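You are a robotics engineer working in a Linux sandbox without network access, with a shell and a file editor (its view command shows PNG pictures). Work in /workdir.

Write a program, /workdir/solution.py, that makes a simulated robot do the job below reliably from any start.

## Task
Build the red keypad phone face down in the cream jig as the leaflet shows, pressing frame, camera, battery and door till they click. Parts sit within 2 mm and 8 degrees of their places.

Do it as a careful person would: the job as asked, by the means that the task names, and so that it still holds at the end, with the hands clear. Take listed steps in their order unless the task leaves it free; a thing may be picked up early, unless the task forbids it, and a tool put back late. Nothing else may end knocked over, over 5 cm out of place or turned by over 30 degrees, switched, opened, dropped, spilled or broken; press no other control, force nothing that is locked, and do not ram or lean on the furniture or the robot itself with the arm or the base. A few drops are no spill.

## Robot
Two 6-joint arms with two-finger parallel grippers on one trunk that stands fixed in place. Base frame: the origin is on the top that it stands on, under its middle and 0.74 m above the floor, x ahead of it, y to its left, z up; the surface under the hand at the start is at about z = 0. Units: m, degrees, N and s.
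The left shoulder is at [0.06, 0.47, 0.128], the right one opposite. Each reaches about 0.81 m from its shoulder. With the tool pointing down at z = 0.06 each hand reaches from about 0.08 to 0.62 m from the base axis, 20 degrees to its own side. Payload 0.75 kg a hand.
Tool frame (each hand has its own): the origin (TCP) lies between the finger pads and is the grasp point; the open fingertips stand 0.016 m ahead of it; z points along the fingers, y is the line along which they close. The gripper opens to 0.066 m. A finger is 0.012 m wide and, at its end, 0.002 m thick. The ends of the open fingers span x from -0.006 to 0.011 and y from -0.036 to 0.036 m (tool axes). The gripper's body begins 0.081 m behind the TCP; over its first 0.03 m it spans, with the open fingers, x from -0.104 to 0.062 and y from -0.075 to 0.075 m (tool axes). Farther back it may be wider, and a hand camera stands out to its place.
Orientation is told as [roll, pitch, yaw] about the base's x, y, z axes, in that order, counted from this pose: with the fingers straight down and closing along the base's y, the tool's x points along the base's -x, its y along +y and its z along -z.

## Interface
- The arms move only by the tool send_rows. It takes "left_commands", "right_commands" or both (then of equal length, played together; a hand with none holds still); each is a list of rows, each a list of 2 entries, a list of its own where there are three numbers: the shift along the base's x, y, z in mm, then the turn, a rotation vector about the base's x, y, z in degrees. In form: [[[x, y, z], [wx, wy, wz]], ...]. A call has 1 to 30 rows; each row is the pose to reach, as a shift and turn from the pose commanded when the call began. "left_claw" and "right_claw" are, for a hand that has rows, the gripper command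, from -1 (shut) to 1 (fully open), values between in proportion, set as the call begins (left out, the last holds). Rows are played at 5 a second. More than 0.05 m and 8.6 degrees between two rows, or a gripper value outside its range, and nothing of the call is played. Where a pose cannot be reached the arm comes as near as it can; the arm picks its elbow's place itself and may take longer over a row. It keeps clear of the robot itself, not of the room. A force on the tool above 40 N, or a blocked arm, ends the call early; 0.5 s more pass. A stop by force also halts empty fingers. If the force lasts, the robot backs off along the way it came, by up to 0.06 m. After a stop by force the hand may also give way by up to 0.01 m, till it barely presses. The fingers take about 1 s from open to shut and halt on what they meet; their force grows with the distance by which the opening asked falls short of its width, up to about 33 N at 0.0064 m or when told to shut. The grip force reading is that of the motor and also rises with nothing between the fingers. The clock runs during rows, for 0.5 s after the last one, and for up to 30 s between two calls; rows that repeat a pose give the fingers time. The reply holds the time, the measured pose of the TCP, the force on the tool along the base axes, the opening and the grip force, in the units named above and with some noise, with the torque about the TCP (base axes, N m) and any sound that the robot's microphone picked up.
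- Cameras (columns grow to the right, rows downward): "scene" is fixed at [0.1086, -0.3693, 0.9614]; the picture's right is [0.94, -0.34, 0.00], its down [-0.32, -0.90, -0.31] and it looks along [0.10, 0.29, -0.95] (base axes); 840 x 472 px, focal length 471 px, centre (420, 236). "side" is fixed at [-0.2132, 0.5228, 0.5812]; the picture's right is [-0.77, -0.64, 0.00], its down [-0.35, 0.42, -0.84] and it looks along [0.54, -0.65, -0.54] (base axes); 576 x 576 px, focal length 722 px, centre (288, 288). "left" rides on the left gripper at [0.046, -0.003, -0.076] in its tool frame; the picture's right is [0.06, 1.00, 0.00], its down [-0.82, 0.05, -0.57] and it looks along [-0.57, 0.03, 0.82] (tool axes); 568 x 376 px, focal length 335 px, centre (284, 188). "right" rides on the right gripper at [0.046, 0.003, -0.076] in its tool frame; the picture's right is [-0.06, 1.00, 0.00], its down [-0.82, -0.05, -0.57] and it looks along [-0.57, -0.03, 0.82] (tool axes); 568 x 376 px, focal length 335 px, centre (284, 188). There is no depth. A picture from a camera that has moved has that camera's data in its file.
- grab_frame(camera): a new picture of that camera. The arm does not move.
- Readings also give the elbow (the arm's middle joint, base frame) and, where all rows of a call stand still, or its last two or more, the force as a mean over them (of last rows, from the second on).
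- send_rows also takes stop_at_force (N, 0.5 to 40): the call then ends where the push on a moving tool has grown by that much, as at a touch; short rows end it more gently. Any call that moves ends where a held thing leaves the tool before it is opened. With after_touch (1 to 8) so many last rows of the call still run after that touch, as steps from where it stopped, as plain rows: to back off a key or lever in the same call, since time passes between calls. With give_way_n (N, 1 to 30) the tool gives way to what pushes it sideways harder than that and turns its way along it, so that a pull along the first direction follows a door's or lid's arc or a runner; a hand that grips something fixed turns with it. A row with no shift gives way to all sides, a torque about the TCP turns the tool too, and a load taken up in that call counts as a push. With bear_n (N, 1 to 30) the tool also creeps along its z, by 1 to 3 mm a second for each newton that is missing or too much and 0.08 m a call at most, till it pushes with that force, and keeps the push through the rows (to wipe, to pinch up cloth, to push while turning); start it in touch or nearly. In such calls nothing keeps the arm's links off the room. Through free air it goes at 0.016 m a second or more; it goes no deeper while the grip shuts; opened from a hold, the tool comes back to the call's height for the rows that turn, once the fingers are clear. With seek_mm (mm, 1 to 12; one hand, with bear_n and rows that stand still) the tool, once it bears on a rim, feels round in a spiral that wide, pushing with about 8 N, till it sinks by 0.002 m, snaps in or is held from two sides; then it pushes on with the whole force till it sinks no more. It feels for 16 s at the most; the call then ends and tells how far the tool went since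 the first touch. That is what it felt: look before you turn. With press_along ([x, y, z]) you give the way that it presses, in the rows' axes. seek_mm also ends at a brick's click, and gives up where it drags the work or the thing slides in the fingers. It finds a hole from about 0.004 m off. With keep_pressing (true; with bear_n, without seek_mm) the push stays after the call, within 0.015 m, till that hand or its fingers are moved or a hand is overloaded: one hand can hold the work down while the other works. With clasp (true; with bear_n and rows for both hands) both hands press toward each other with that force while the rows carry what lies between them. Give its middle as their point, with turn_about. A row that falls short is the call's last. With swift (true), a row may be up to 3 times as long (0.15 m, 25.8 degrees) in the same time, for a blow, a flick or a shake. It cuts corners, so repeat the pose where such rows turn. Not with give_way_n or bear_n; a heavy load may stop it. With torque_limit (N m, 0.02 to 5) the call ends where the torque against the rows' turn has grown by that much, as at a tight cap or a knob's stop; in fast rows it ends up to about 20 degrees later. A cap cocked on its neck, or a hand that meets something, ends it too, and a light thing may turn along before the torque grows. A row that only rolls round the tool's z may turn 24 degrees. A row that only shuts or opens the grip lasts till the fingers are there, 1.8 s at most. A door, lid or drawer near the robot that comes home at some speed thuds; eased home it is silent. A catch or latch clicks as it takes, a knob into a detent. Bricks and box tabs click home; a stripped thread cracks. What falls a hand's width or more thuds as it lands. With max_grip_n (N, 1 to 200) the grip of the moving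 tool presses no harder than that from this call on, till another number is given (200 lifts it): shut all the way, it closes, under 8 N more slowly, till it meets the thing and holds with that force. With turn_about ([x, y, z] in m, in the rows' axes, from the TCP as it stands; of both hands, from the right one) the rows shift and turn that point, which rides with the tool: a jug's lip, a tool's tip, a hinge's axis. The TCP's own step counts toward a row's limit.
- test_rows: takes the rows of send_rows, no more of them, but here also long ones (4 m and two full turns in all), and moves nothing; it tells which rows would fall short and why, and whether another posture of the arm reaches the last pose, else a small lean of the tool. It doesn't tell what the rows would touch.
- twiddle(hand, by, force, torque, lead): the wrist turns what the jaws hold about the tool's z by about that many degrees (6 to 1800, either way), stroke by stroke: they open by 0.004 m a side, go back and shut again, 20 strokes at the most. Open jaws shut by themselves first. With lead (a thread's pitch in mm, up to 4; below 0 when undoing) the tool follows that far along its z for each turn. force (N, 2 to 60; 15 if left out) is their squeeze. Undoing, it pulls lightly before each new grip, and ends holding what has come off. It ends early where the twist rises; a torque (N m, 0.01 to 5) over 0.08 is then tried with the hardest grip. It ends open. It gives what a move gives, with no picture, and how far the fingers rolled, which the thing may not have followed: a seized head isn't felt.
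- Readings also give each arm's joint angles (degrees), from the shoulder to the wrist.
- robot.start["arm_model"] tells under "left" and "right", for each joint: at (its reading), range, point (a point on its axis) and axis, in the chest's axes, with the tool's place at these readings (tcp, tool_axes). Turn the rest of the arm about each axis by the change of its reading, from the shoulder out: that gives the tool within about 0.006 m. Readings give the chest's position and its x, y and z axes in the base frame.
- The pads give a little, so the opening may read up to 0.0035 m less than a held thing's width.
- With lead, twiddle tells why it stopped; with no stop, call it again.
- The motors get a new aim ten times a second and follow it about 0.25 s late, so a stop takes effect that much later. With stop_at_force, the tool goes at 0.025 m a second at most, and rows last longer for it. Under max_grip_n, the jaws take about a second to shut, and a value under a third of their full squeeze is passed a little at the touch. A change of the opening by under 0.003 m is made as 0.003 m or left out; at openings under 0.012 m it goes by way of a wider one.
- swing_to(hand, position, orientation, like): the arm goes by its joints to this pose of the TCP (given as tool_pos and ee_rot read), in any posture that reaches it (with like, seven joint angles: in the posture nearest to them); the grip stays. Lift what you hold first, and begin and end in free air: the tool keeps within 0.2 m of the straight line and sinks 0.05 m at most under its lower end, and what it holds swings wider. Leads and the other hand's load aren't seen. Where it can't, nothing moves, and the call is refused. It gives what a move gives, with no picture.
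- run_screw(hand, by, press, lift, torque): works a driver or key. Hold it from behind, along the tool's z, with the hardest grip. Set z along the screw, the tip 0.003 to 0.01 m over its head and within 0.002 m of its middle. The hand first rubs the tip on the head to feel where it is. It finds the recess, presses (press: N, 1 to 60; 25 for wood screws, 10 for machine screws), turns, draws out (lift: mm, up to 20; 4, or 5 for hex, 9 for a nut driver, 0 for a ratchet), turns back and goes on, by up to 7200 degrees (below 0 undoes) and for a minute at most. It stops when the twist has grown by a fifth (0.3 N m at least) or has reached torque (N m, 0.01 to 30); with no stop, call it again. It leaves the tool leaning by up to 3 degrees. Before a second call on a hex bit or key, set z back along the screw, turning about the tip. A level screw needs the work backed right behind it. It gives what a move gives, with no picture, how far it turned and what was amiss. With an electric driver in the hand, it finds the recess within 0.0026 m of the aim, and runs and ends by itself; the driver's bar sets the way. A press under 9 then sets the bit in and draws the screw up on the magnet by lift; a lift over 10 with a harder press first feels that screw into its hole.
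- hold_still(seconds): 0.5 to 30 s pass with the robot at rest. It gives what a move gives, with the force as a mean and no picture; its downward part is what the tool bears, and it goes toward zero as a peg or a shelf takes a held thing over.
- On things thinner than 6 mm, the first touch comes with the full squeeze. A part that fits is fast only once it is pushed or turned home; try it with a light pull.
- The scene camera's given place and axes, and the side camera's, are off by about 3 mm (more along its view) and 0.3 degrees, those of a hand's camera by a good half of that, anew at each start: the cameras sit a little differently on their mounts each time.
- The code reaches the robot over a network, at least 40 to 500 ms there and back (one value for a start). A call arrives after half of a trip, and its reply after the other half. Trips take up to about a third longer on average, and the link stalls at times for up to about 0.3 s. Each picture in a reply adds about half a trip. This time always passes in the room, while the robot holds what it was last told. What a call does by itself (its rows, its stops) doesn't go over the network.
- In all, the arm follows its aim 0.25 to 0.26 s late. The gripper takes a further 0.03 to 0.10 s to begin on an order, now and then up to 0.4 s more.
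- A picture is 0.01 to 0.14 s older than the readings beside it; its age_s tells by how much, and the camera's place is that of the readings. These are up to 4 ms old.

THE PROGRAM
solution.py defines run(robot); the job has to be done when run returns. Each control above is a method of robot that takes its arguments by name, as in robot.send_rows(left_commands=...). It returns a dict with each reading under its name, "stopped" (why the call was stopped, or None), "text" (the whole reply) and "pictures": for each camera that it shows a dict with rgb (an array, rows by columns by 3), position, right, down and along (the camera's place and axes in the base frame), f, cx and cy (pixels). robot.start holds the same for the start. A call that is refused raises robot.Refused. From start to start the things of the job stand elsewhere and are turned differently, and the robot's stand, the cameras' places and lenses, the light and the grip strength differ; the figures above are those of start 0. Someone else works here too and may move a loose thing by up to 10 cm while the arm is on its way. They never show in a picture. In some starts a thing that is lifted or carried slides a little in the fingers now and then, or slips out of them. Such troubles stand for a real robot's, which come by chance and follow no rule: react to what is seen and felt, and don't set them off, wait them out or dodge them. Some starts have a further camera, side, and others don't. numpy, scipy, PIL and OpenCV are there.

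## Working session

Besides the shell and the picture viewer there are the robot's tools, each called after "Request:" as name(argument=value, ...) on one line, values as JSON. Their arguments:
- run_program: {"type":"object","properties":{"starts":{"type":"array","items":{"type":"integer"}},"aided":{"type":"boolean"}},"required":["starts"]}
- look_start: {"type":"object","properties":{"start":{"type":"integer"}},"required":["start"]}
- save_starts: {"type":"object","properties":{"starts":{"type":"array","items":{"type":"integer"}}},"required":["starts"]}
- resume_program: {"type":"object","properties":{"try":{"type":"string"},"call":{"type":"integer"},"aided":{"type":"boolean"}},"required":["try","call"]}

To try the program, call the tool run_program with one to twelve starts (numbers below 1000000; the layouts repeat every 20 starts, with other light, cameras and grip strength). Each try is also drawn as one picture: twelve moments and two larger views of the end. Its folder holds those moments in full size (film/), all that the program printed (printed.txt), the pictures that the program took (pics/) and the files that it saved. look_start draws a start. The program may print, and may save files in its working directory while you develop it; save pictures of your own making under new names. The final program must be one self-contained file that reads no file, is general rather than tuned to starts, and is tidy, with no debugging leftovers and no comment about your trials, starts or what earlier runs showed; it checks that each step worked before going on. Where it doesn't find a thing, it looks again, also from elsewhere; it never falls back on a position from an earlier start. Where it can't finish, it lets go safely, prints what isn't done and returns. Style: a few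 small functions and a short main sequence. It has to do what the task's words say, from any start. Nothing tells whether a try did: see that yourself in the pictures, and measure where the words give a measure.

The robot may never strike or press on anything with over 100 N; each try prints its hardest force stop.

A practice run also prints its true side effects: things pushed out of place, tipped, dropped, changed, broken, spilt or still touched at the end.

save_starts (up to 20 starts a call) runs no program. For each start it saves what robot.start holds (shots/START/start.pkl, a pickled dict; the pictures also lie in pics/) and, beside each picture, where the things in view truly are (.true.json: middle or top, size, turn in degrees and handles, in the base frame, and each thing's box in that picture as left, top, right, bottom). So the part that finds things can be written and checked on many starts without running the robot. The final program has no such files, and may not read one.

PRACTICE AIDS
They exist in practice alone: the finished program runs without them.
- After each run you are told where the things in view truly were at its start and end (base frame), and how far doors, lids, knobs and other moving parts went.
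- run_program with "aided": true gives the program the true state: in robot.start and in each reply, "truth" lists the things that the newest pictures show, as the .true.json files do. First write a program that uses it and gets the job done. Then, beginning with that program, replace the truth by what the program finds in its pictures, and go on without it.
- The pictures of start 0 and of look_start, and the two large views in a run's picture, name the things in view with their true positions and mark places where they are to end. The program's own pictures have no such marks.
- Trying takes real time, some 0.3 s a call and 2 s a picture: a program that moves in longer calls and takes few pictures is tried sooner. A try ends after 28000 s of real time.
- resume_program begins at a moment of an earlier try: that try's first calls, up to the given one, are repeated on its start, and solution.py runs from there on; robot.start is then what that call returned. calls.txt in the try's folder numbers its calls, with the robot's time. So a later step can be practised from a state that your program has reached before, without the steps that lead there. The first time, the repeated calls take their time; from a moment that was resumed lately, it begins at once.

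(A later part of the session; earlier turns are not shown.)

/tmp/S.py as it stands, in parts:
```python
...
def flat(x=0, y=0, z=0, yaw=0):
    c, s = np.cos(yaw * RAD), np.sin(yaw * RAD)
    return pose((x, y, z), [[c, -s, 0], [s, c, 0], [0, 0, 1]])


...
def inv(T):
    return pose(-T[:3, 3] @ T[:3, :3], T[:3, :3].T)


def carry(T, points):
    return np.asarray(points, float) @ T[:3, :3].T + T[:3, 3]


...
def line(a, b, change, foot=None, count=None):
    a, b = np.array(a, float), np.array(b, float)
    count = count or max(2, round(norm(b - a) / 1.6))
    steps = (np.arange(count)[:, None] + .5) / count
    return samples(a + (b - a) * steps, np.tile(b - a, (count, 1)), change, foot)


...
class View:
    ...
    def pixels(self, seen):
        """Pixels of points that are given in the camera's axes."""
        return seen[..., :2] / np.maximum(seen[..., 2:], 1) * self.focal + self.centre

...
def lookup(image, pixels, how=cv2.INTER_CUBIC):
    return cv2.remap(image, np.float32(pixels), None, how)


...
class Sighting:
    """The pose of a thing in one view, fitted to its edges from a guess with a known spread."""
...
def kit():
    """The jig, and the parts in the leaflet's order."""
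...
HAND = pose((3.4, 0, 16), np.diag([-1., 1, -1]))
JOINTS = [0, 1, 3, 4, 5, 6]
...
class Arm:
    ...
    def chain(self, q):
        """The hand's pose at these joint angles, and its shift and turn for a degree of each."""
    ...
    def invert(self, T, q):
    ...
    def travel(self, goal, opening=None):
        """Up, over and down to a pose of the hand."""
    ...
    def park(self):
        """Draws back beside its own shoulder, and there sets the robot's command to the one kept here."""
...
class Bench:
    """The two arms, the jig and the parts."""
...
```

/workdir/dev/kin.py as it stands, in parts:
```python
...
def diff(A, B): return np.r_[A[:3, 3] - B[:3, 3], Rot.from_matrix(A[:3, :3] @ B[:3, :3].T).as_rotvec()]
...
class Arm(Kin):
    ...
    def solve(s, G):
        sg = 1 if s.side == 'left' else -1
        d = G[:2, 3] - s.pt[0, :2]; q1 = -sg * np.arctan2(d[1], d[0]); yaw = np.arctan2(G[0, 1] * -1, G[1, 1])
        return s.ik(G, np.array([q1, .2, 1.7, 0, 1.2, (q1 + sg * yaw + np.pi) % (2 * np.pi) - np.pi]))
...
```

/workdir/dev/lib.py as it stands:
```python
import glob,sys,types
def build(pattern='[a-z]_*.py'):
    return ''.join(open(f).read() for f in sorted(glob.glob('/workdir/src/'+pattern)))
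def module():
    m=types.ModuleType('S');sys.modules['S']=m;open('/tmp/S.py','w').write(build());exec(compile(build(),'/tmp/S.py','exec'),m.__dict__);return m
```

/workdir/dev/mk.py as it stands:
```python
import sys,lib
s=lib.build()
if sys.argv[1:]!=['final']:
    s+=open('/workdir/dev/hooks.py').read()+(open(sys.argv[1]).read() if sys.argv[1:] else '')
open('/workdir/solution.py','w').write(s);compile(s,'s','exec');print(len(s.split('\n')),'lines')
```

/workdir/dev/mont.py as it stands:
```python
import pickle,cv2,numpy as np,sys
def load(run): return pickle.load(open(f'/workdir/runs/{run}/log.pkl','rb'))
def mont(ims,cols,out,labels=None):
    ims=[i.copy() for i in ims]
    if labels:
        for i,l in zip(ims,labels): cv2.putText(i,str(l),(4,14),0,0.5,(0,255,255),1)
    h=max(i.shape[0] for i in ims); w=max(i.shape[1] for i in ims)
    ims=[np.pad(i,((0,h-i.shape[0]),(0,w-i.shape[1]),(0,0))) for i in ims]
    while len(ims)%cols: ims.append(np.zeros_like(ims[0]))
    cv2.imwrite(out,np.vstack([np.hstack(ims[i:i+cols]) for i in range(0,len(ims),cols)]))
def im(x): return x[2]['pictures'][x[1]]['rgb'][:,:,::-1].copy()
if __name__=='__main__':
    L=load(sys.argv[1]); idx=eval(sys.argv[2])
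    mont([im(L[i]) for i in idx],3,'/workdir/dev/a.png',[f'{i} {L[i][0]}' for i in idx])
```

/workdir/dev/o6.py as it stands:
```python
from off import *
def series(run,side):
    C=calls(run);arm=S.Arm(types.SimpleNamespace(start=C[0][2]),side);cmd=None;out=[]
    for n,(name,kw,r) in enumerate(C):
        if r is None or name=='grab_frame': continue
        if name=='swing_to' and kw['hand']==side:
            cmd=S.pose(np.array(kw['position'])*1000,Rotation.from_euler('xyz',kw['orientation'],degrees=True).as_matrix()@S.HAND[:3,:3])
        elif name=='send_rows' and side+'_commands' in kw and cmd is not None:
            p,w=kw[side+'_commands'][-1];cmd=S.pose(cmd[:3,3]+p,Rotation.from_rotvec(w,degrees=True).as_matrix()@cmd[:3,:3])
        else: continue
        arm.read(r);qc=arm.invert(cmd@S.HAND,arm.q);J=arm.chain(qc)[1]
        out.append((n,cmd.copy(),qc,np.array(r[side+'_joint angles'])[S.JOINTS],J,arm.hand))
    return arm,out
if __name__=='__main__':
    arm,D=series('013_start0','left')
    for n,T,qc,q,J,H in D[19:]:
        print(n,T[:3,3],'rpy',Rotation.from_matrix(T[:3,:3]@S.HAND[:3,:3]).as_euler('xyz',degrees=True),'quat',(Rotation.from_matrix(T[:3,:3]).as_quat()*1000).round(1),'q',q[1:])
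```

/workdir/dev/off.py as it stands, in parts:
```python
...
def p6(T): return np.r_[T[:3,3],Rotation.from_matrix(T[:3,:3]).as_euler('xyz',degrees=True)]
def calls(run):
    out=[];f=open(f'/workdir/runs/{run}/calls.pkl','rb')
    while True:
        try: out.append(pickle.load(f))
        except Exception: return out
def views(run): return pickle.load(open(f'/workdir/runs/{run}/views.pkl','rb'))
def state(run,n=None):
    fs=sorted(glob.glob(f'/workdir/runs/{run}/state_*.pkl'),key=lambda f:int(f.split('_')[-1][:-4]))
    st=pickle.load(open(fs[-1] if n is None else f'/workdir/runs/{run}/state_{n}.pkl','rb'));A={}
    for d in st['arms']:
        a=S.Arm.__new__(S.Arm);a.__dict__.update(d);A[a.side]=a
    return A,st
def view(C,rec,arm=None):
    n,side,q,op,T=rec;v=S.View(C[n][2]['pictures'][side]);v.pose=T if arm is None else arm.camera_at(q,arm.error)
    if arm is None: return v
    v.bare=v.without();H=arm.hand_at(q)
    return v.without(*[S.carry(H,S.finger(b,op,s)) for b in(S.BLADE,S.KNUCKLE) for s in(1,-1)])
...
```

```bash
cd /workdir/dev; cat > o8.py <<'EOF'
from off import *
import sys
from o6 import series
def est(arm,T,q):
    R=T.copy();qc=q
    for _ in range(3):
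        qc=arm.invert(R@S.HAND,qc);J=np.zeros((3,3))
        for k in range(3):
            P=R.copy();P[:3,:3]=Rotation.from_rotvec(np.eye(3)[k]*.2,degrees=True).as_matrix()@R[:3,:3];J[:,k]=(arm.invert(P@S.HAND,qc)-qc)[3:]/.2
        R[:3,:3]=Rotation.from_rotvec(np.linalg.solve(J,(q-qc)[3:]),degrees=True).as_matrix()@R[:3,:3]
    return R
rpy=lambda T:Rotation.from_matrix(T[:3,:3]@S.HAND[:3,:3]).as_euler('xyz',degrees=True)
if __name__=='__main__':
    arm,D=series('014_start0','right')
    for n,T,qc,q,J,H in D[-240:][55:205]:
        print(n,rpy(T),rpy(est(arm,T,q)),end='   ' if n%2 else '\n')
EOF
python o8.py
```

```text
61 [ 0.14 -1.4  -0.07] [-0.1  -1.38  0.04]   62 [ 0.14 -1.4  -0.07] [-0.1  -1.36  0.04]
63 [ 0.14 -1.4  -0.07] [-0.1  -1.35  0.04]   64 [ 0.14 -1.4  -0.07] [-0.1  -1.34  0.04]
65 [ 0.14 -1.4  -0.07] [-0.1  -1.33  0.04]   66 [ 0.14 -1.35 -0.07] [-0.1  -1.33  0.04]
67 [ 0.14 -1.3  -0.07] [-0.1  -1.33  0.04]   68 [ 0.14 -1.25 -0.07] [-0.1  -1.33  0.04]
69 [ 0.14 -1.2  -0.07] [-0.1  -1.33  0.04]   70 [ 0.14 -1.15 -0.07] [-0.1  -1.41  0.04]
71 [ 0.14 -1.1  -0.07] [-0.1  -1.24  0.04]   72 [ 0.14 -1.05 -0.07] [-0.1  -1.15  0.04]
73 [ 0.14 -1.   -0.07] [-0.1  -1.15  0.04]   74 [ 0.14 -0.95 -0.07] [-0.1  -1.15  0.04]
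75 [ 0.14 -0.9  -0.07] [-0.1  -1.06  0.04]   76 [ 0.14 -0.85 -0.07] [-0.1  -1.06  0.04]
77 [ 0.14 -0.8  -0.07] [-0.1  -1.06  0.04]   78 [ 0.14 -0.75 -0.07] [-0.1  -0.8   0.04]
79 [ 0.14 -0.7  -0.07] [-0.1  -0.8   0.04]   80 [ 0.14 -0.65 -0.07] [-0.1  -0.8   0.04]
81 [ 0.14 -0.6  -0.07] [-0.1  -0.8   0.04]   82 [ 0.14 -0.55 -0.07] [-0.1  -0.8   0.04]
83 [ 0.14 -0.5  -0.07] [-0.1  -0.8   0.04]   84 [ 0.14 -0.45 -0.07] [-0.1  -0.8   0.04]
85 [ 0.14 -0.4  -0.07] [-0.1  -0.71  0.04]   86 [ 0.14 -0.35 -0.07] [-0.1  -0.71  0.04]
87 [ 0.14 -0.3  -0.07] [-0.1  -0.62  0.04]   88 [ 0.14 -0.25 -0.07] [-0.1  -0.45  0.04]
89 [ 0.14 -0.2  -0.07] [-0.1  -0.44  0.04]   90 [ 0.14 -0.15 -0.07] [-0.1  -0.45  0.04]
91 [ 0.14 -0.1  -0.07] [-0.1  -0.45  0.04]   92 [ 0.14 -0.05 -0.07] [-0.1  -0.36  0.04]
93 [ 0.14  0.   -0.07] [-0.1  -0.36  0.04]   94 [ 0.14  0.05 -0.07] [-0.1  -0.36  0.04]
95 [ 0.14  0.1  -0.07] [0.   0.26 0.06]   96 [ 0.14  0.15 -0.07] [0.   0.26 0.06]
97 [ 0.14  0.2  -0.07] [0.   0.26 0.06]   98 [ 0.14  0.25 -0.07] [0.   0.26 0.05]
99 [ 0.14  0.3  -0.07] [0.   0.26 0.05]   100 [ 0.14  0.35 -0.07] [0.   0.26 0.05]
101 [ 0.14  0.4  -0.07] [-0.    0.26  0.05]   102 [ 0.14  0.45 -0.07] [-0.    0.26  0.05]
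103 [ 0.14  0.5  -0.07] [ 0.1   0.26 -0.03]   104 [ 0.14  0.55 -0.07] [ 0.1   0.26 -0.03]
105 [ 0.14  0.6  -0.07] [ 0.1   0.26 -0.03]   106 [ 0.14  0.55 -0.07] [ 0.1   0.26 -0.03]
107 [ 0.14  0.5  -0.07] [ 0.1   0.26 -0.03]   108 [ 0.14  0.45 -0.07] [ 0.1   0.26 -0.03]
109 [ 0.14  0.4  -0.07] [ 0.1   0.26 -0.03]   110 [ 0.14  0.35 -0.07] [ 0.1   0.26 -0.03]
111 [ 0.14  0.3  -0.07] [0.1  0.35 0.07]   112 [ 0.14  0.25 -0.07] [0.1  0.35 0.07]
113 [ 0.14  0.2  -0.07] [0.1  0.35 0.07]   114 [ 0.14  0.15 -0.07] [0.1  0.35 0.07]
115 [ 0.14  0.1  -0.07] [0.1  0.35 0.07]   116 [ 0.14  0.05 -0.07] [0.1  0.35 0.07]
117 [ 0.14  0.   -0.07] [0.1  0.35 0.07]   118 [ 0.14 -0.05 -0.07] [0.1  0.35 0.07]
119 [ 0.14 -0.1  -0.07] [ 0.09 -0.27  0.07]   120 [ 0.14 -0.15 -0.07] [ 0.09 -0.27  0.07]
121 [ 0.14 -0.2  -0.07] [ 0.09 -0.27  0.07]   122 [ 0.14 -0.25 -0.07] [ 0.09 -0.27  0.07]
123 [ 0.14 -0.3  -0.07] [ 0.09 -0.27  0.07]   124 [ 0.14 -0.35 -0.07] [ 0.09 -0.27  0.07]
125 [ 0.14 -0.4  -0.07] [ 0.09 -0.27  0.07]   126 [ 0.14 -0.45 -0.07] [ 0.09 -0.27  0.07]
127 [ 0.14 -0.5  -0.07] [ 0.09 -0.27  0.07]   128 [ 0.14 -0.55 -0.07] [ 0.09 -0.27 -0.03]
129 [ 0.14 -0.6  -0.07] [-0.   -0.27  0.15]   130 [ 0.14 -0.65 -0.07] [-0.   -0.36  0.15]
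131 [ 0.14 -0.7  -0.07] [-0.   -0.8   0.05]   132 [ 0.14 -0.75 -0.07] [-0.   -0.8   0.05]
133 [ 0.14 -0.8  -0.07] [-0.   -0.8   0.05]   134 [ 0.14 -0.85 -0.07] [-0.   -0.8   0.05]
135 [ 0.14 -0.9  -0.07] [-0.   -0.8   0.06]   136 [ 0.14 -0.95 -0.07] [-0.   -0.8   0.06]
137 [ 0.14 -1.   -0.07] [-0.   -0.8   0.06]   138 [ 0.14 -1.05 -0.07] [-0.   -0.8   0.06]
139 [ 0.14 -1.1  -0.07] [-0.   -0.8   0.05]   140 [ 0.14 -1.15 -0.07] [-0.   -0.8   0.05]
141 [ 0.14 -1.2  -0.07] [-0.01 -1.06  0.06]   142 [ 0.14 -1.25 -0.07] [-0.01 -1.06  0.06]
143 [ 0.14 -1.3  -0.07] [-0.01 -1.06  0.06]   144 [ 0.14 -1.35 -0.07] [-0.   -1.06  0.05]
145 [ 0.14 -1.4  -0.07] [-0.01 -1.06  0.05]   146 [ 0.19 -1.4  -0.07] [-0.01 -1.15  0.05]
147 [ 0.24 -1.4  -0.07] [ 0.18 -1.33 -0.02]   148 [ 0.29 -1.4  -0.07] [ 0.18 -1.33 -0.02]
149 [ 0.34 -1.4  -0.07] [ 0.18 -1.33 -0.02]   150 [ 0.39 -1.4  -0.07] [ 0.18 -1.33 -0.02]
151 [ 0.44 -1.4  -0.07] [ 0.18 -1.33 -0.02]   152 [ 0.49 -1.4  -0.08] [ 0.18 -1.33 -0.02]
153 [ 0.54 -1.4  -0.08] [ 0.18 -1.33 -0.02]   154 [ 0.59 -1.4  -0.08] [ 0.18 -1.33 -0.02]
155 [ 0.64 -1.4  -0.08] [ 0.18 -1.33 -0.02]   156 [ 0.69 -1.4  -0.08] [ 0.18 -1.33  0.08]
157 [ 0.74 -1.4  -0.08] [ 0.28 -1.33 -0.  ]   158 [ 0.79 -1.4  -0.08] [ 0.65 -1.33  0.06]
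159 [ 0.84 -1.4  -0.08] [ 0.65 -1.33  0.06]   160 [ 0.89 -1.4  -0.08] [ 0.65 -1.33  0.06]
161 [ 0.94 -1.4  -0.09] [ 0.65 -1.25  0.06]   162 [ 0.99 -1.4  -0.09] [ 0.65 -1.25  0.06]
163 [ 1.04 -1.4  -0.09] [ 0.65 -1.25  0.06]   164 [ 1.09 -1.4  -0.09] [ 0.65 -1.25  0.06]
165 [ 1.14 -1.4  -0.09] [ 0.65 -1.24  0.06]   166 [ 1.19 -1.4  -0.09] [ 0.94 -1.42 -0.2 ]
167 [ 1.24 -1.4  -0.09] [ 0.94 -1.51 -0.2 ]   168 [ 1.29 -1.4  -0.09] [ 0.94 -1.51 -0.2 ]
169 [ 1.34 -1.4  -0.1 ] [ 0.94 -1.51 -0.2 ]   170 [ 1.39 -1.4  -0.1 ] [ 0.94 -1.51 -0.2 ]
171 [ 1.44 -1.4  -0.1 ] [ 1.4  -1.43 -0.03]   172 [ 1.49 -1.4  -0.1 ] [ 1.4  -1.43 -0.03]
173 [ 1.54 -1.4  -0.1 ] [ 1.4  -1.43 -0.03]   174 [ 1.59 -1.4  -0.1 ] [ 1.4  -1.43 -0.03]
175 [ 1.64 -1.4  -0.1 ] [ 1.4  -1.43 -0.03]   176 [ 1.59 -1.4  -0.1 ] [ 1.4  -1.43 -0.03]
177 [ 1.54 -1.4  -0.1 ] [ 1.4  -1.43 -0.03]   178 [ 1.49 -1.4  -0.1 ] [ 1.4  -1.44  0.07]
179 [ 1.44 -1.4  -0.1 ] [ 1.4  -1.44  0.07]   180 [ 1.39 -1.4  -0.1 ] [ 1.4  -1.44  0.07]
181 [ 1.34 -1.4  -0.1 ] [ 1.4  -1.43  0.07]   182 [ 1.29 -1.4  -0.09] [ 1.4  -1.43  0.07]
183 [ 1.24 -1.4  -0.09] [ 1.4  -1.43  0.07]   184 [ 1.19 -1.4  -0.09] [ 1.02 -1.51 -0.09]
185 [ 1.14 -1.4  -0.09] [ 1.03 -1.25 -0.08]   186 [ 1.09 -1.4  -0.09] [ 1.03 -1.25 -0.08]
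187 [ 1.04 -1.4  -0.09] [ 1.03 -1.25 -0.08]   188 [ 0.99 -1.4  -0.09] [ 1.03 -1.25 -0.08]
189 [ 0.94 -1.4  -0.09] [ 1.03 -1.25 -0.08]   190 [ 0.89 -1.4  -0.08] [ 1.03 -1.34 -0.09]
191 [ 0.84 -1.4  -0.08] [ 1.03 -1.34 -0.09]   192 [ 0.79 -1.4  -0.08] [ 1.03 -1.34 -0.09]
193 [ 0.74 -1.4  -0.08] [ 1.03 -1.34 -0.09]   194 [ 0.69 -1.4  -0.08] [ 0.56 -1.24  0.04]
195 [ 0.64 -1.4  -0.08] [ 0.56 -1.33  0.04]   196 [ 0.59 -1.4  -0.08] [ 0.56 -1.33  0.04]
197 [ 0.54 -1.4  -0.08] [ 0.56 -1.33  0.04]   198 [ 0.49 -1.4  -0.08] [ 0.56 -1.33 -0.06]
199 [ 0.44 -1.4  -0.07] [ 0.56 -1.33 -0.06]   200 [ 0.39 -1.4  -0.07] [ 0.56 -1.33 -0.06]
201 [ 0.34 -1.4  -0.07] [ 0.56 -1.33 -0.06]   202 [ 0.29 -1.4  -0.07] [ 0.56 -1.33 -0.06]
203 [ 0.24 -1.4  -0.07] [ 0.56 -1.33 -0.06]   204 [ 0.19 -1.4  -0.07] [ 0.56 -1.33 -0.06]
205 [ 0.14 -1.4  -0.07] [ 0.09 -1.42 -0.03]   206 [ 0.14 -1.4  -0.07] [ 0.09 -1.42  0.02]
207 [ 0.14 -1.4  -0.07] [ 0.09 -1.41 -0.03]   208 [ 0.14 -1.4  -0.07] [ 0.09 -1.41  0.02]
209 [ 0.14 -1.4  -0.07] [ 0.09 -1.41  0.07]   210 [ 0.14 -1.4  -0.07] [ 0.09 -1.41  0.02]
```

```bash
cd /workdir/dev; cat > o9.py <<'EOF'
from off import *
from o6 import series
C=calls('014_start0');arm,D=series('014_start0','right')
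names=['x+']*30+['x-']*30+['wy+']*40+['wy-']*40+['wx+']*30+['wx-']*30+['y+']*20+['y-']*20
D=D[-240:]
for tag,ks in (('x+',(0,2)),('x-',(0,2)),('y+',(1,)),('y-',(1,))):
    R=[r for r,nm in zip(D,names) if nm==tag];print(tag)
    P=np.array([C[r[0]][2]['right_tool_pos'] for r in R])*1000
    for k in ks: print(' cmd',' '.join('%4.1f'%(r[1][k,3]-R[0][1][k,3]) for r in R));print(' got',' '.join('%4.1f'%v for v in P[:,k]-P[0,k]))
print([C[r[0]][2]['t'] for r in D[:10]])
EOF
python o9.py
```

```text
x+
 cmd  0.0  0.4  0.8  1.2  1.6  2.0  2.4  2.8  3.2  3.6  4.0  4.4  4.8  5.2  5.6  6.0  6.4  6.8  7.2  7.6  8.0  8.4  8.8  9.2  9.6 10.0 10.4 10.8 11.2 11.6
 got  0.0  0.4  1.1  1.4  2.0  2.8  3.0  4.2  4.3  4.5  5.4  5.5  5.6  6.7  6.9  7.5  7.7  7.9  8.9  9.0  9.2  9.3  9.4 10.8 11.0 11.1 11.2 12.6 12.7 12.9
 cmd  0.0  0.0  0.0  0.0  0.0  0.0  0.0  0.0  0.0  0.0  0.0  0.0  0.0  0.0  0.0  0.0  0.0  0.0  0.0  0.0  0.0  0.0  0.0  0.0  0.0  0.0  0.0  0.0  0.0  0.0
 got  0.0 -0.5 -0.1 -0.6 -0.8 -1.0 -1.0 -0.5 -0.5 -0.6 -0.8 -0.8 -0.7 -0.1 -0.3 -0.5 -0.4 -0.1 -0.8 -0.8 -1.2 -1.1 -1.0 -0.8 -0.7 -0.6 -0.6 -0.2 -0.1 -0.7
x-
 cmd  0.0 -0.4 -0.8 -1.2 -1.6 -2.0 -2.4 -2.8 -3.2 -3.6 -4.0 -4.4 -4.8 -5.2 -5.6 -6.0 -6.4 -6.8 -7.2 -7.6 -8.0 -8.4 -8.8 -9.2 -9.6 -10.0 -10.4 -10.8 -11.2 -11.6
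 got  0.0  0.1  0.2  0.4  0.4  0.4  0.7  0.7  0.6  0.5 -0.7 -0.9 -1.0 -1.1 -2.0 -2.1 -2.3 -2.4 -3.8 -3.9 -4.6 -4.7 -5.9 -6.0 -6.1 -6.2 -6.3 -7.1 -7.2 -8.5
 cmd  0.0  0.0  0.0  0.0  0.0  0.0  0.0  0.0  0.0  0.0  0.0  0.0  0.0  0.0  0.0  0.0  0.0  0.0  0.0  0.0  0.0  0.0  0.0  0.0  0.0  0.0  0.0  0.0  0.0  0.0
 got  0.0  0.1  0.2  0.2  0.2  0.2  0.3  0.2  0.2  0.2 -1.4 -1.4 -1.5 -1.5 -2.3 -2.3 -2.1 -2.1 -2.2 -2.2 -1.9 -1.9 -2.4 -2.5 -2.2 -2.1 -2.0 -1.5 -1.5 -1.8
y+
 cmd  0.0  0.3  0.6  0.9  1.2  1.5  1.8  2.1  2.4  2.7  3.0  3.3  3.6  3.9  4.2  4.5  4.8  5.1  5.4  5.7
 got  0.0  0.9  1.0  1.0  1.2  1.2  2.2  2.3  3.1  3.2  3.2  3.3  4.6  4.6  4.7  4.7  4.8  5.6  5.7  5.7
y-
 cmd  0.0 -0.3 -0.6 -0.9 -1.2 -1.5 -1.8 -2.1 -2.4 -2.7 -3.0 -3.3 -3.6 -3.9 -4.2 -4.5 -4.8 -5.1 -5.4 -5.7
 got  0.0  0.0  0.1  0.1  0.1  0.1  0.1  0.1  0.1  0.1  0.0  0.0 -0.1 -0.1 -0.3 -0.3 -0.4 -1.4 -1.4 -1.5
[9.2, 9.9, 10.7, 11.4, 12.2, 12.9, 13.7, 14.4, 15.2, 15.9]
```

```bash
cd /workdir/dev; cat > x4.py <<'EOF'
def main(robot):
    b = Bench(robot); a = b.arms[1]; b.arms[0].park(); a.park()
    a.travel(flat(400, -470, 120, 0))
    def show(tag, out):
        P = np.array([r['right_tool_pos'] for r in out]) * 1000; Q = np.array([r['right_joint angles'] for r in out])[:, JOINTS]
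        print(tag, 'dt %.2f' % ((out[-1]['t'] - out[0]['t']) / (len(out) - 1)))
        for k in range(3):
            if np.ptp(P[:, k]) > .35: print('  ' + 'xyz'[k], ' '.join('%d' % round(10 * v) for v in np.diff(P[:, k])))
        for j in (3, 4, 5):
            if np.ptp(Q[:, j]) > .15: print('  j%d' % j, ' '.join('%d' % round(10 * v) for v in np.diff(Q[:, j])))
    def sweep(tag, d, w, n, wig):
        out = []
        for k in range(n):
            out.append(robot.send_rows(right_commands=[[d, [w[0], w[1], z]] for z in wig]))
        show(tag, out)
    for name, wig in (('A', (1.5, 0)), ('B', (1.5, -1.5, 0))):
        sweep(name + 'y+', [0, .3, 0], [0, 0], 24, wig)
        sweep(name + 'x+', [.4, 0, 0], [0, 0], 24, wig)
        sweep(name + 'wy+', [0, 0, 0], [0, .05], 24, wig)
    p = np.array(a.robot.send_rows(right_commands=[[[0, 0, 0], [0, 0, 0]]])['right_tool_pos'])
    show('swing y', [robot.swing_to(hand='right', position=(p + (0, .0003 * k, 0)).tolist(), orientation=[0, 0, 0]) for k in range(24)])
    show('swing wy', [robot.swing_to(hand='right', position=(p + (0, .0003 * 23, 0)).tolist(), orientation=[0, .05 * k, 0]) for k in range(24)])
EOF
python mk.py x4.py
```

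```text
838 lines
```

Request:
run_program(starts=[0])

```text
start 0: the program ran to its end; ended at 197 s after 198 calls; force stops 0; side effects: none; picture: runs/015_start0/film.png
truly, at the start (base frame, m): front housing middle [0.211, 0.177, 0.02], turned -85.0 degrees; rubber keymat middle [0.286, 0.221, 0.018], turned -85.0 degrees; display module middle [0.292, 0.145, 0.018], turned -85.0 degrees; earpiece middle [0.202, -0.135, 0.018], turned -71.0 degrees; microphone middle [0.218, -0.182, 0.018], turned -71.0 degrees; keypad circuit board middle [0.368, 0.191, 0.017], turned -85.0 degrees; loudspeaker middle [0.272, -0.111, 0.018], turned -71.0 degrees; vibration motor middle [0.29, -0.163, 0.018], turned -71.0 degrees; sim card middle [0.306, -0.211, 0.016], turned -71.0 degrees; middle frame middle [0.235, -0.363, 0.005], turned 177.0 degrees; camera module middle [0.234, -0.23, 0.019], turned -71.0 degrees; keypad battery middle [0.362, -0.133, 0.019], turned -71.0 degrees; battery door middle [0.39, 0.03, 0.004], turned 2.0 degrees; housing parts rest middle [0.291, 0.184, 0.008], turned -85.0 degrees; small parts rest middle [0.296, -0.156, 0.008], turned -71.0 degrees; keypad phone leaflet middle [0.609, -0.037, 0.133], turned -88.0 degrees
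truly, at the end (base frame, m): front housing middle [0.211, 0.177, 0.02], turned -85.0 degrees; rubber keymat middle [0.286, 0.221, 0.018], turned -85.0 degrees; display module middle [0.292, 0.145, 0.018], turned -85.0 degrees; earpiece middle [0.202, -0.135, 0.018], turned -71.0 degrees; microphone middle [0.218, -0.182, 0.018], turned -71.0 degrees; keypad circuit board middle [0.368, 0.191, 0.017], turned -85.0 degrees; loudspeaker middle [0.272, -0.111, 0.018], turned -71.0 degrees; vibration motor middle [0.29, -0.163, 0.018], turned -71.0 degrees; sim card middle [0.306, -0.211, 0.016], turned -71.0 degrees; middle frame middle [0.235, -0.363, 0.005], turned 177.0 degrees; camera module middle [0.234, -0.23, 0.019], turned -71.0 degrees; keypad battery middle [0.362, -0.133, 0.019], turned -71.0 degrees; battery door middle [0.39, 0.03, 0.004], turned 2.0 degrees; charge indicator middle [0.235, 0.365, 0.014], turned -90.0 degrees; torch module middle [0.29, 0.365, 0.014], turned -90.0 degrees; spring plate middle [0.24, 0.46, 0.018], turned -90.0 degrees
Ay+ dt 0.95
  x -1 2 3 -7 10 0 1 0 -6 10 0 -4 -8 1 -3 6 -2 5 1 0 0 2 0
  y 0 0 0 0 2 0 1 1 0 6 1 1 1 1 1 6 3 4 5 2 3 2 3
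  z 1 0 -5 1 -1 1 0 0 0 1 0 0 0 1 1 -1 1 0 1 2 0 0 0
  j4 0 0 0 3 -3 0 0 0 2 -3 1 1 2 0 1 -1 1 -2 0 0 0 0 0
  j5 -1 -1 1 -1 2 0 3 -2 2 -1 1 -1 1 0 0 3 0 -2 3 -1 1 0 1
Ax+ dt 0.95
  x 1 2 0 2 2 15 -1 14 3 2 2 1 1 -7 16 1 1 13 1 -2 2 6 14
  y 0 2 1 0 1 2 -1 1 0 0 2 0 1 3 -2 0 0 0 0 0 1 -2 2
  z 0 1 0 -5 6 -8 4 2 0 0 1 0 0 -4 2 -3 0 -1 0 4 -6 -7 4
  j4 0 0 0 0 2 0 1 -3 -1 -1 0 0 0 5 -1 0 2 -4 0 1 0 2 -1
  j5 0 2 -2 0 -1 3 0 -1 2 -4 -1 3 0 -4 5 -4 1 0 1 1 -1 1 0
Awy+ dt 0.95
  x -1 2 -3 0 0 3 2 -1 0 1 1 0 -6 2 -3 3 -2 1 -5 1 -3 1 2
  y 0 0 1 -1 0 0 0 1 0 1 0 0 2 0 0 0 0 0 2 1 0 0 0
  z 3 -4 1 -2 0 2 1 2 0 1 0 0 -6 -1 0 1 2 -1 6 -1 1 1 0
  j4 2 0 1 0 1 0 -1 0 0 0 0 0 5 0 1 -1 2 0 2 0 2 0 0
  j5 -2 4 0 -4 3 1 -1 1 -1 -3 3 0 -3 1 -1 3 -2 -1 2 -4 1 0 0
By+ dt 1.16
  x 1 4 12 0 1 0 -1 0 0 2 1 -1 0 -3 -2 -4 10 1 0 -1 0 -1 1
  y 0 -2 -1 2 0 7 0 2 3 1 2 4 1 3 7 4 6 0 1 7 1 0 1
  j4 0 1 -4 0 0 0 0 0 0 0 0 0 0 1 1 1 -3 0 0 0 0 0 0
  j5 1 -1 -1 3 0 -1 0 4 -4 1 1 2 -3 3 -1 1 3 -2 1 3 -1 0 1
Bx+ dt 1.15
  x 0 1 1 1 -3 4 13 0 16 2 0 10 -2 7 0 3 8 -1 14 -2 -5 2 11
  y 1 2 1 0 1 0 1 1 -2 0 0 0 1 2 0 1 -1 0 1 0 0 1 -2
  z 0 0 1 -1 -1 3 0 -6 4 0 2 -9 4 5 0 1 -4 -3 -2 1 2 -1 1
  j3 0 0 0 0 0 0 0 0 -1 0 0 0 0 0 0 0 -1 1 -1 0 0 0 0
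  j4 0 0 0 0 1 3 -1 0 1 -1 3 -2 2 0 1 1 -2 1 -4 1 2 1 2
  j5 0 3 -2 1 0 1 -1 1 -1 1 -1 1 -2 1 -1 0 -2 3 0 1 1 -2 -3
Bwy+ dt 1.15
  x -1 0 1 0 -3 0 0 -6 -4 0 6 2 0 0 1 -5 -2 -3 -1 5 -4 9 0
  y 1 0 0 1 0 0 1 0 0 0 0 0 0 1 0 0 0 1 1 -1 0 7 0
  z 1 0 0 0 0 1 0 -2 1 0 0 1 0 0 0 1 0 0 0 0 5 -1 0
  j3 0 0 0 0 0 0 0 1 0 0 -1 0 0 0 0 0 0 0 0 0 0 2 0
  j4 0 0 0 0 1 0 1 3 1 2 -1 0 0 0 0 2 1 1 2 -1 4 -3 0
  j5 0 -3 -1 -1 -1 5 -2 0 -2 2 1 -2 2 0 0 0 -1 -1 1 1 -2 -3 1
swing y dt 0.75
  x -1 -1 -6 0 -1 0 -1 0 0 -1 1 -1 0 -1 0 -1 0 0 -1 0 0 0 -1
  y 0 0 -1 0 1 0 1 0 1 0 15 3 0 1 0 5 1 0 1 11 1 0 7
  z -2 0 -5 0 0 0 -1 0 0 0 1 0 0 0 0 -1 0 1 0 0 0 0 0
  j5 0 0 1 0 0 0 1 0 0 1 2 0 0 0 0 2 0 0 0 2 0 0 1
swing wy dt 0.75
  x 0 0 -1 0 0 0 0 0 0 0 -7 -1 0 -9 1 1 0 1 0 1 -3 1 4
  y 0 1 0 1 0 0 1 0 1 0 1 0 1 0 0 1 0 0 1 0 0 1 1
  z 0 1 0 0 0 0 0 1 0 0 2 1 0 0 1 1 0 1 0 1 1 0 2
  j4 0 0 0 0 0 0 0 0 0 0 1 1 0 2 0 0 0 0 0 0 1 0 0
calls 198 sim 196.8 real 194 cpu 1
```

```bash
cd /workdir/dev; cat > x4.py <<'EOF'
def main(robot):
    b = Bench(robot); a = b.arms[1]; b.arms[0].park(); a.park()
    a.travel(flat(400, -470, 120, 0))
    def show(tag, out):
        P = np.array([r['right_tool_pos'] for r in out]) * 1000; Q = np.array([r['right_joint angles'] for r in out])[:, JOINTS]
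        print(tag, 'dt %.2f' % ((out[-1]['t'] - out[0]['t']) / (len(out) - 1)))
        for k in range(3):
            if np.ptp(P[:, k]) > .35: print('  ' + 'xyz'[k], ' '.join('%d' % round(10 * v) for v in np.diff(P[:, k])))
        for j in range(6):
            if np.ptp(Q[:, j]) > .15: print('  j%d' % j, ' '.join('%d' % round(10 * v) for v in np.diff(Q[:, j])))
    def go(q):
        T = a.chain(q)[0]
        return robot.swing_to(hand='right', position=((T @ inv(HAND))[:3, 3] / 1000).tolist(),
            orientation=Rotation.from_matrix(T[:3, :3]).as_euler("xyz", degrees=True).tolist(), like=np.insert(q, 2, 0).tolist())
    q = a.command.copy(); E = np.eye(6)
    for j, d in ((4, .05), (0, .05), (3, .05), (2, .07), (4, -.05)):
        out = []
        for k in range(24):
            q = q + E[j] * d; out.append(go(q))
        show('like j%d' % j, out)
    print(out[-1]['text'], q)
EOF
python mk.py x4.py
```

```text
837 lines
```

Request:
run_program(starts=[0])

```text
start 0: the program ran to its end; ended at 99 s after 125 calls; force stops 0; side effects: none; picture: runs/016_start0/film.png
truly, at the start (base frame, m): front housing middle [0.211, 0.177, 0.02], turned -85.0 degrees; rubber keymat middle [0.286, 0.221, 0.018], turned -85.0 degrees; display module middle [0.292, 0.145, 0.018], turned -85.0 degrees; earpiece middle [0.202, -0.135, 0.018], turned -71.0 degrees; microphone middle [0.218, -0.182, 0.018], turned -71.0 degrees; keypad circuit board middle [0.368, 0.191, 0.017], turned -85.0 degrees; loudspeaker middle [0.272, -0.111, 0.018], turned -71.0 degrees; vibration motor middle [0.29, -0.163, 0.018], turned -71.0 degrees; sim card middle [0.306, -0.211, 0.016], turned -71.0 degrees; middle frame middle [0.235, -0.363, 0.005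], turned 177.0 degrees; camera module middle [0.234, -0.23, 0.019], turned -71.0 degrees; keypad battery middle [0.362, -0.133, 0.019], turned -71.0 degrees; battery door middle [0.39, 0.03, 0.004], turned 2.0 degrees; housing parts rest middle [0.291, 0.184, 0.008], turned -85.0 degrees; small parts rest middle [0.296, -0.156, 0.008], turned -71.0 degrees; keypad phone leaflet middle [0.609, -0.037, 0.133], turned -88.0 degrees
truly, at the end (base frame, m): front housing middle [0.211, 0.177, 0.02], turned -85.0 degrees; rubber keymat middle [0.286, 0.221, 0.018], turned -85.0 degrees; display module middle [0.292, 0.145, 0.018], turned -85.0 degrees; earpiece middle [0.202, -0.135, 0.018], turned -71.0 degrees; microphone middle [0.218, -0.182, 0.018], turned -71.0 degrees; keypad circuit board middle [0.368, 0.191, 0.017], turned -85.0 degrees; loudspeaker middle [0.272, -0.111, 0.018], turned -71.0 degrees; vibration motor middle [0.29, -0.163, 0.018], turned -71.0 degrees; sim card middle [0.306, -0.211, 0.016], turned -71.0 degrees; middle frame middle [0.235, -0.363, 0.005], turned 177.0 degrees; camera module middle [0.234, -0.23, 0.019], turned -71.0 degrees; keypad battery middle [0.362, -0.133, 0.019], turned -71.0 degrees; battery door middle [0.39, 0.03, 0.004], turned 2.0 degrees; charge indicator middle [0.235, 0.365, 0.014], turned -90.0 degrees; torch module middle [0.29, 0.365, 0.014], turned -90.0 degrees; spring plate middle [0.24, 0.46, 0.018], turned -90.0 degrees
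like j4 dt 0.75
  x 2 1 1 1 0 1 0 2 0 1 0 -1 -13 0 1 0 0 1 -1 0 0 -1 -18
  y 0 0 -1 1 -2 0 0 0 0 0 0 0 2 0 0 0 0 0 0 0 0 -1 -4
  z 1 1 0 1 3 0 1 0 0 0 -1 0 -1 0 0 1 0 0 0 -1 0 0 0
  j2 -1 0 0 0 0 -1 0 0 0 0 0 0 0 0 0 0 0 0 0 0 0 0 0
  j4 0 0 0 0 0 0 0 -1 0 0 0 0 4 0 0 0 0 0 0 0 0 0 6
like j0 dt 0.75
  x 1 0 1 0 1 1 0 0 0 0 1 0 0 1 1 0 1 1 0 0 -1 0 -1
  y 1 0 0 0 0 1 0 5 0 5 -1 0 5 0 7 3 1 3 1 4 3 2 7
  z 0 0 0 0 1 0 0 1 0 0 1 0 0 0 1 0 0 -1 0 0 2 0 -3
  j0 0 0 0 0 0 0 0 1 0 1 0 0 1 0 0 1 0 1 0 1 0 0 1
  j2 0 0 0 -1 0 0 0 0 0 0 0 0 0 0 0 0 0 0 0 -1 0 0 0
  j5 0 0 0 0 0 1 0 1 0 0 0 0 0 0 0 0 0 0 0 0 0 0 0
like j3 dt 0.75
  x 0 0 0 0 2 0 3 1 0 0 1 0 -1 0 -1 0 0 -7 0 0 0 0 0
  y 1 3 0 1 6 0 9 3 0 0 1 0 1 0 2 0 3 21 0 0 0 1 0
  j0 1 0 0 0 1 0 0 0 0 1 0 0 0 0 0 0 0 0 0 0 0 0 0
  j3 0 0 0 0 0 0 3 1 0 0 0 0 0 0 0 0 0 6 1 0 0 0 0
  j4 0 0 0 0 0 0 -1 -1 0 0 0 0 0 0 0 0 0 2 0 0 0 0 0
like j2 dt 0.75
  x 0 2 0 -1 -3 -5 0 -2 -8 -1 -7 -1 -4 -1 -9 -1 0 -9 3 -3 -1 -7 -1
  y 0 0 1 0 1 4 -2 1 1 0 3 1 1 0 -4 0 0 -1 0 -1 4 1 0
  z 0 0 -1 -1 -11 0 -1 -2 -9 -1 -5 0 -6 0 -2 0 -1 -8 -1 -4 -1 -10 -1
  j2 0 0 0 0 3 0 0 0 2 0 1 0 2 0 0 0 0 2 0 1 1 1 0
  j3 0 0 0 0 0 1 0 0 0 0 1 0 0 0 -1 0 0 0 0 0 1 0 0
  j4 0 -1 0 0 -3 2 0 0 -1 0 1 0 -1 0 3 0 0 -1 -1 -1 0 0 0
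like j4 dt 0.75
  x -1 -1 -1 -1 0 0 0 -1 0 4 0 0 0 0 19 0 -1 -1 0 0 -1 0 0
  z -1 -1 0 2 0 -1 0 0 0 -1 0 0 -1 0 -2 0 -1 -1 0 -1 0 0 -1
  j2 0 1 0 0 0 0 0 0 0 0 0 0 0 0 0 0 1 0 0 0 0 0 0
  j4 0 0 0 0 0 0 0 0 0 -1 0 0 0 0 -6 0 0 0 0 0 0 0 0
t: 98.7
left_tool_pos: [0.2524, 0.3902, 0.2059]
left_ee_rot: [0.3, -0.3, -19.8]
left_wrist_force: [1.3, -0.1, -0.8]
left_ft_torque: [0.03, -0.01, 0.03]
left_gripper_width: 0.0659
left_grasp_force: 0.1
left_joint angles: [22.8, -28.8, 0.0, 121.4, -0.3, 87.1, 2.9]
left_elbow: [-0.025, 0.5061, 0.4199]
right_tool_pos: [0.3969, -0.4613, 0.1289]
right_ee_rot: [1.1, 1.5, 0.6]
right_wrist_force: [0.5, 0.5, 1.1]
right_ft_torque: [0.03, 0.1, 0.04]
right_gripper_width: 0.0659
right_grasp_force: 0.1
right_joint angles: [0.8, 0.0, 0.0, 109.4, 1.1, 72.2, -0.2]
right_elbow: [0.1189, -0.4689, 0.4279]
chest position: [0.0001, -0.0, 0.128]
chest axes: [[1.0, 0.0, 0.0], [0.0, 1.0, 0.0], [0.0, 0.0, 1.0]] [  0.92  -0.64 109.06   1.12  71.92  -0.31]
calls 125 sim 98.7 real 99 cpu 1
```

```bash
cd /workdir; grep -n "FIT\|approach\|located\|picked" runs/011_start0/printed.txt; cd dev; python - <<'EOF'
from off import *
print([(v[0],v[1]) for v in views('011_start0')])
EOF
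cat mont.py; cat ../shots/0/pics/000_scene.true.json | head -c 3000
```

```text
9: located #57 front housing left [214.4  184.28  16.11 -76.24] true [216. 185.  16.  23. -76.] hold [0. 0.]
10:   approach 6.0: 2 calls, miss [-0.47 -0.33 -0.5 ] turn [-0.72 -0.36 -0.28]
11:   approach 0.0: 6 calls, miss [ 0.28 -0.81  0.26] turn [-0.34 -0.11  0.13]
12: picked #67 width 47.2 force 11.8 hold [-0.63  0.   -0.69  0.06  0.13 -0.42]
15:   approach 4.5: 6 calls, miss [ 0.54 -1.38  0.73] turn [-0.76 -0.42 -0.21]
16:   approach 0.3: 3 calls, miss [ 0.19 -0.41  0.93] turn [-0.04 -0.06 -0.24]
19:FIT #82 t142 front housing [ 0.44  0.18 -0.22] true [260.  10.  12.  19. -90.]
22: located #86 display left [290.29 144.83  15.55 -85.05] true [292. 145.  16.  19. -85.] hold [0. 0.]
23:   approach 6.0: 3 calls, miss [0.08 0.35 0.36] turn [-0.62 -0.54 -0.11]
24:   approach 0.0: 6 calls, miss [-0.29  0.15  0.02] turn [-0.02 -0.24 -0.21]
25: picked #97 width 33.5 force 9.1 hold [ 0.41  0.   -1.16 -0.04 -0.06  0.52]
28:   approach 4.5: 6 calls, miss [-0.3  -0.27 -0.5 ] turn [-0.53 -0.13 -0.09]
29:   approach 0.9: 3 calls, miss [ 0.23 -0.4   1.15] turn [-0.22  0.06 -0.1 ]
32:FIT #112 t179 display [ 0.02 -0.13  0.26] true [260. -12.  13.  16. -90.]
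35: located #116 keymat left [283.43 220.65  15.56 -85.16] true [286. 221.  16.  19. -85.] hold [0. 0.]
36:   approach 6.0: 6 calls, miss [1.59 0.26 0.41] turn [-0.98 -0.85  0.51]
37:   approach 0.0: 4 calls, miss [-0.29  0.1   0.16] turn [0.   0.07 0.29]
38: picked #128 width 35.5 force 7.0 hold [ 0.21  0.   -1.51 -0.22  0.28 -0.91]
41:   approach 4.5: 6 calls, miss [-0.35  2.22 -1.36] turn [ 0.04 -0.08 -0.09]
42:   approach 0.9: 3 calls, miss [0.43 0.2  1.23] turn [ 0.22 -0.19 -0.4 ]
45:FIT #143 t218 keymat [-0.57  1.23 -0.86] true [261.  32.  13.  19. -91.]
[(7, 'right'), (9, 'right'), (11, 'right'), (13, 'right'), (15, 'right'), (17, 'right'), (19, 'right'), (21, 'right'), (24, 'right'), (26, 'right'), (30, 'left'), (32, 'left'), (34, 'left'), (36, 'left'), (38, 'left'), (40, 'left'), (42, 'left'), (44, 'left'), (47, 'left'), (49, 'left'), (51, 'left'), (53, 'left'), (55, 'left'), (57, 'left'), (69, 'left'), (82, 'left'), (84, 'left'), (86, 'left'), (99, 'left'), (112, 'left'), (114, 'left'), (116, 'left'), (130, 'left'), (143, 'left')]
import pickle,cv2,numpy as np,sys
def load(run): return pickle.load(open(f'/workdir/runs/{run}/log.pkl','rb'))
def mont(ims,cols,out,labels=None):
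    ims=[i.copy() for i in ims]
    if labels:
        for i,l in zip(ims,labels): cv2.putText(i,str(l),(4,14),0,0.5,(0,255,255),1)
    h=max(i.shape[0] for i in ims); w=max(i.shape[1] for i in ims)
    ims=[np.pad(i,((0,h-i.shape[0]),(0,w-i.shape[1]),(0,0))) for i in ims]
    while len(ims)%cols: ims.append(np.zeros_like(ims[0]))
    cv2.imwrite(out,np.vstack([np.hstack(ims[i:i+cols]) for i in range(0,len(ims),cols)]))
def im(x): return x[2]['pictures'][x[1]]['rgb'][:,:,::-1].copy()
if __name__=='__main__':
    L=load(sys.argv[1]); idx=eval(sys.argv[2])
    mont([im(L[i]) for i in idx],3,'/workdir/dev/a.png',[f'{i} {L[i][0]}' for i in idx])
{"time_s": 0.0, "things": [{"name": "front housing", "centre": [0.211, 0.177, 0.02], "size": [0.112, 0.048, 0.007], "yaw": -85.0, "tilt": 0, "foot_top_z": [0.016, 0.023], "box": [362, 110, 400, 157]}, {"name": "rubber keymat", "centre": [0.286, 0.221, 0.018], "size": [0.04, 0.036, 0.003], "yaw": -85.0, "tilt": 0, "foot_top_z": [0.016, 0.019], "box": [395, 98, 416, 118]}, {"name": "display module", "centre": [0.292, 0.145, 0.018], "size": [0.041, 0.034, 0.003], "yaw": -85.0, "tilt": 0, "foot_top_z": [0.016, 0.019], "box": [409, 124, 430, 144]}, {"name": "earpiece", "centre": [0.202, -0.135, 0.018], "size": [0.007, 0.012, 0.003], "yaw": -71.0, "tilt": 0, "foot_top_z": [0.016, 0.019]}, {"name": "microphone", "centre": [0.218, -0.182, 0.018], "size": [0.008, 0.008, 0.003], "yaw": -71.0, "tilt": 0, "foot_top_z": [0.016, 0.019]}, {"name": "keypad circuit board", "centre": [0.368, 0.191, 0.017], "size": [0.106, 0.043, 0.003], "yaw": -85.0, "tilt": 0, "foot_top_z": [0.016, 0.019], "box": [428, 87, 461, 129]}, {"name": "loudspeaker", "centre": [0.272, -0.111, 0.018], "size": [0.018, 0.018, 0.005], "yaw": -71.0, "tilt": 0, "foot_top_z": [0.016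, 0.021], "box": [448, 235, 457, 243]}, {"name": "vibration motor", "centre": [0.29, -0.163, 0.018], "size": [0.01, 0.01, 0.003], "yaw": -71.0, "tilt": 0, "foot_top_z": [0.016, 0.019]}, {"name": "sim card", "centre": [0.306, -0.211, 0.016], "size": [0.025, 0.015, 0.001], "yaw": -71.0, "tilt": 0, "foot_top_z": [0.016, 0.017], "box": [479, 271, 491, 285]}, {"name": "middle frame", "centre": [0.235, -0.363, 0.005], "size": [0.112, 0.048, 0.009], "yaw": 177.0, "tilt": 0, "foot_top_z": [0.0, 0.009], "box": [450, 343, 509, 384]}, {"name": "camera module", "centre": [0.234, -0.23, 0.019], "size": [0.009, 0.009, 0.006], "yaw": -71.0, "tilt": 0, "foot_top_z": [0.016, 0.022]}, {"name": "keypad battery", "centre": [0.362, -0.133, 0.019], "size": [0.053, 0.034, 0.005], "yaw": -71.0, "tilt": 0, "foot_top_z": [0.016, 0.021], "box": [482, 221, 511, 249]}, {"name": "battery door", "centre": [0.39, 0.03, 0.004], "size": [0.112, 0.048, 0.008], "yaw": 2.0, "tilt": 0, "foot_top_z": [0.0, 0.008], "box": [452, 150, 505, 185]}, {"name": "housing parts rest", "centre": [0.291, 0.184, 0.008], "size": [0.15, 0.22, 0.016], "yaw": -85.0, "tilt": 0, "foot_top_z": [0.0, 0.016], "box": [357, 84, 471, 169]}, {"name": "small parts rest", "centre": [0.296, -0.156, 0.008], "size": [0.15, 0.22, 0.016], "yaw": -71.0, "tilt": 0, "foot_top_z": [0.0, 0.016], "box": [407, 200, 533, 318]}, {"name": "keypad phone leaflet", "centre": [0.609, -0.037, 0.133], "size": [0.42, 0.193, 0.265], "yaw": -88.0, "tilt": 0, "foot_top_z": [0.0, 0.265], "box": [502, 0, 726, 252]}]}
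```

```bash
cd /workdir/dev; cat >> off.py <<'EOF'
def rect(v,T,z,box,k=10,g=.6):
    x0,x1,y0,y1=box
    X,Y=np.meshgrid(np.arange(x0,x1,1/k),np.arange(y1,y0,-1/k));P=np.stack([X,Y,0*X+z],-1)
    a=S.lookup(v.image,v.pixels(S.carry(S.inv(v.pose)@T,P)));a=np.ascontiguousarray((np.clip(a,0,1)**g*255).astype('u1')[:,:,::-1])
    for x in range(int(np.ceil(x0)),int(x1)+1):
        u=int((x-x0)*k);cv2.line(a,(u,0),(u,9 if x%5==0 else 4),(0,255,255),1)
        if x%10==0: cv2.putText(a,str(x),(u-8,22),0,.4,(0,255,255),1)
    for y in range(int(np.ceil(y0)),int(y1)+1):
        u=int((y1-y)*k);cv2.line(a,(0,u),(9 if y%5==0 else 4,u),(0,255,255),1)
        if y%10==0: cv2.putText(a,str(y),(11,u+4),0,.4,(0,255,255),1)
    return a
EOF
python - <<'EOF'
from off import *
R='011_start0';C=calls(R);V={v[0]:v for v in views(R)};A,st=state(R);jig,P=S.kit();ims=[]
for n,T in ((55,st['things'][1][0]),(82,A['left'].jig),(143,A['left'].jig)):
    v=view(C,V[n]);s=S.Sighting(v,P[0].edges,T,(3,3,2,1,1,3));print(s.score,p6(s.pose))
    ims.append(rect(v,s.pose,3,(-64,64,-30,30),9))
mont(ims,1,'a.png')
EOF
```

```text
0.911504424778761 [214.37 184.32  16.01  -0.29   0.13 -76.2 ]
0.9787878787878788 [258.73   8.91  12.01  -0.51  -0.09 -90.23]
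0.35990338164251207 [257.99   9.52  12.14   0.16  -0.2  -89.96]
```

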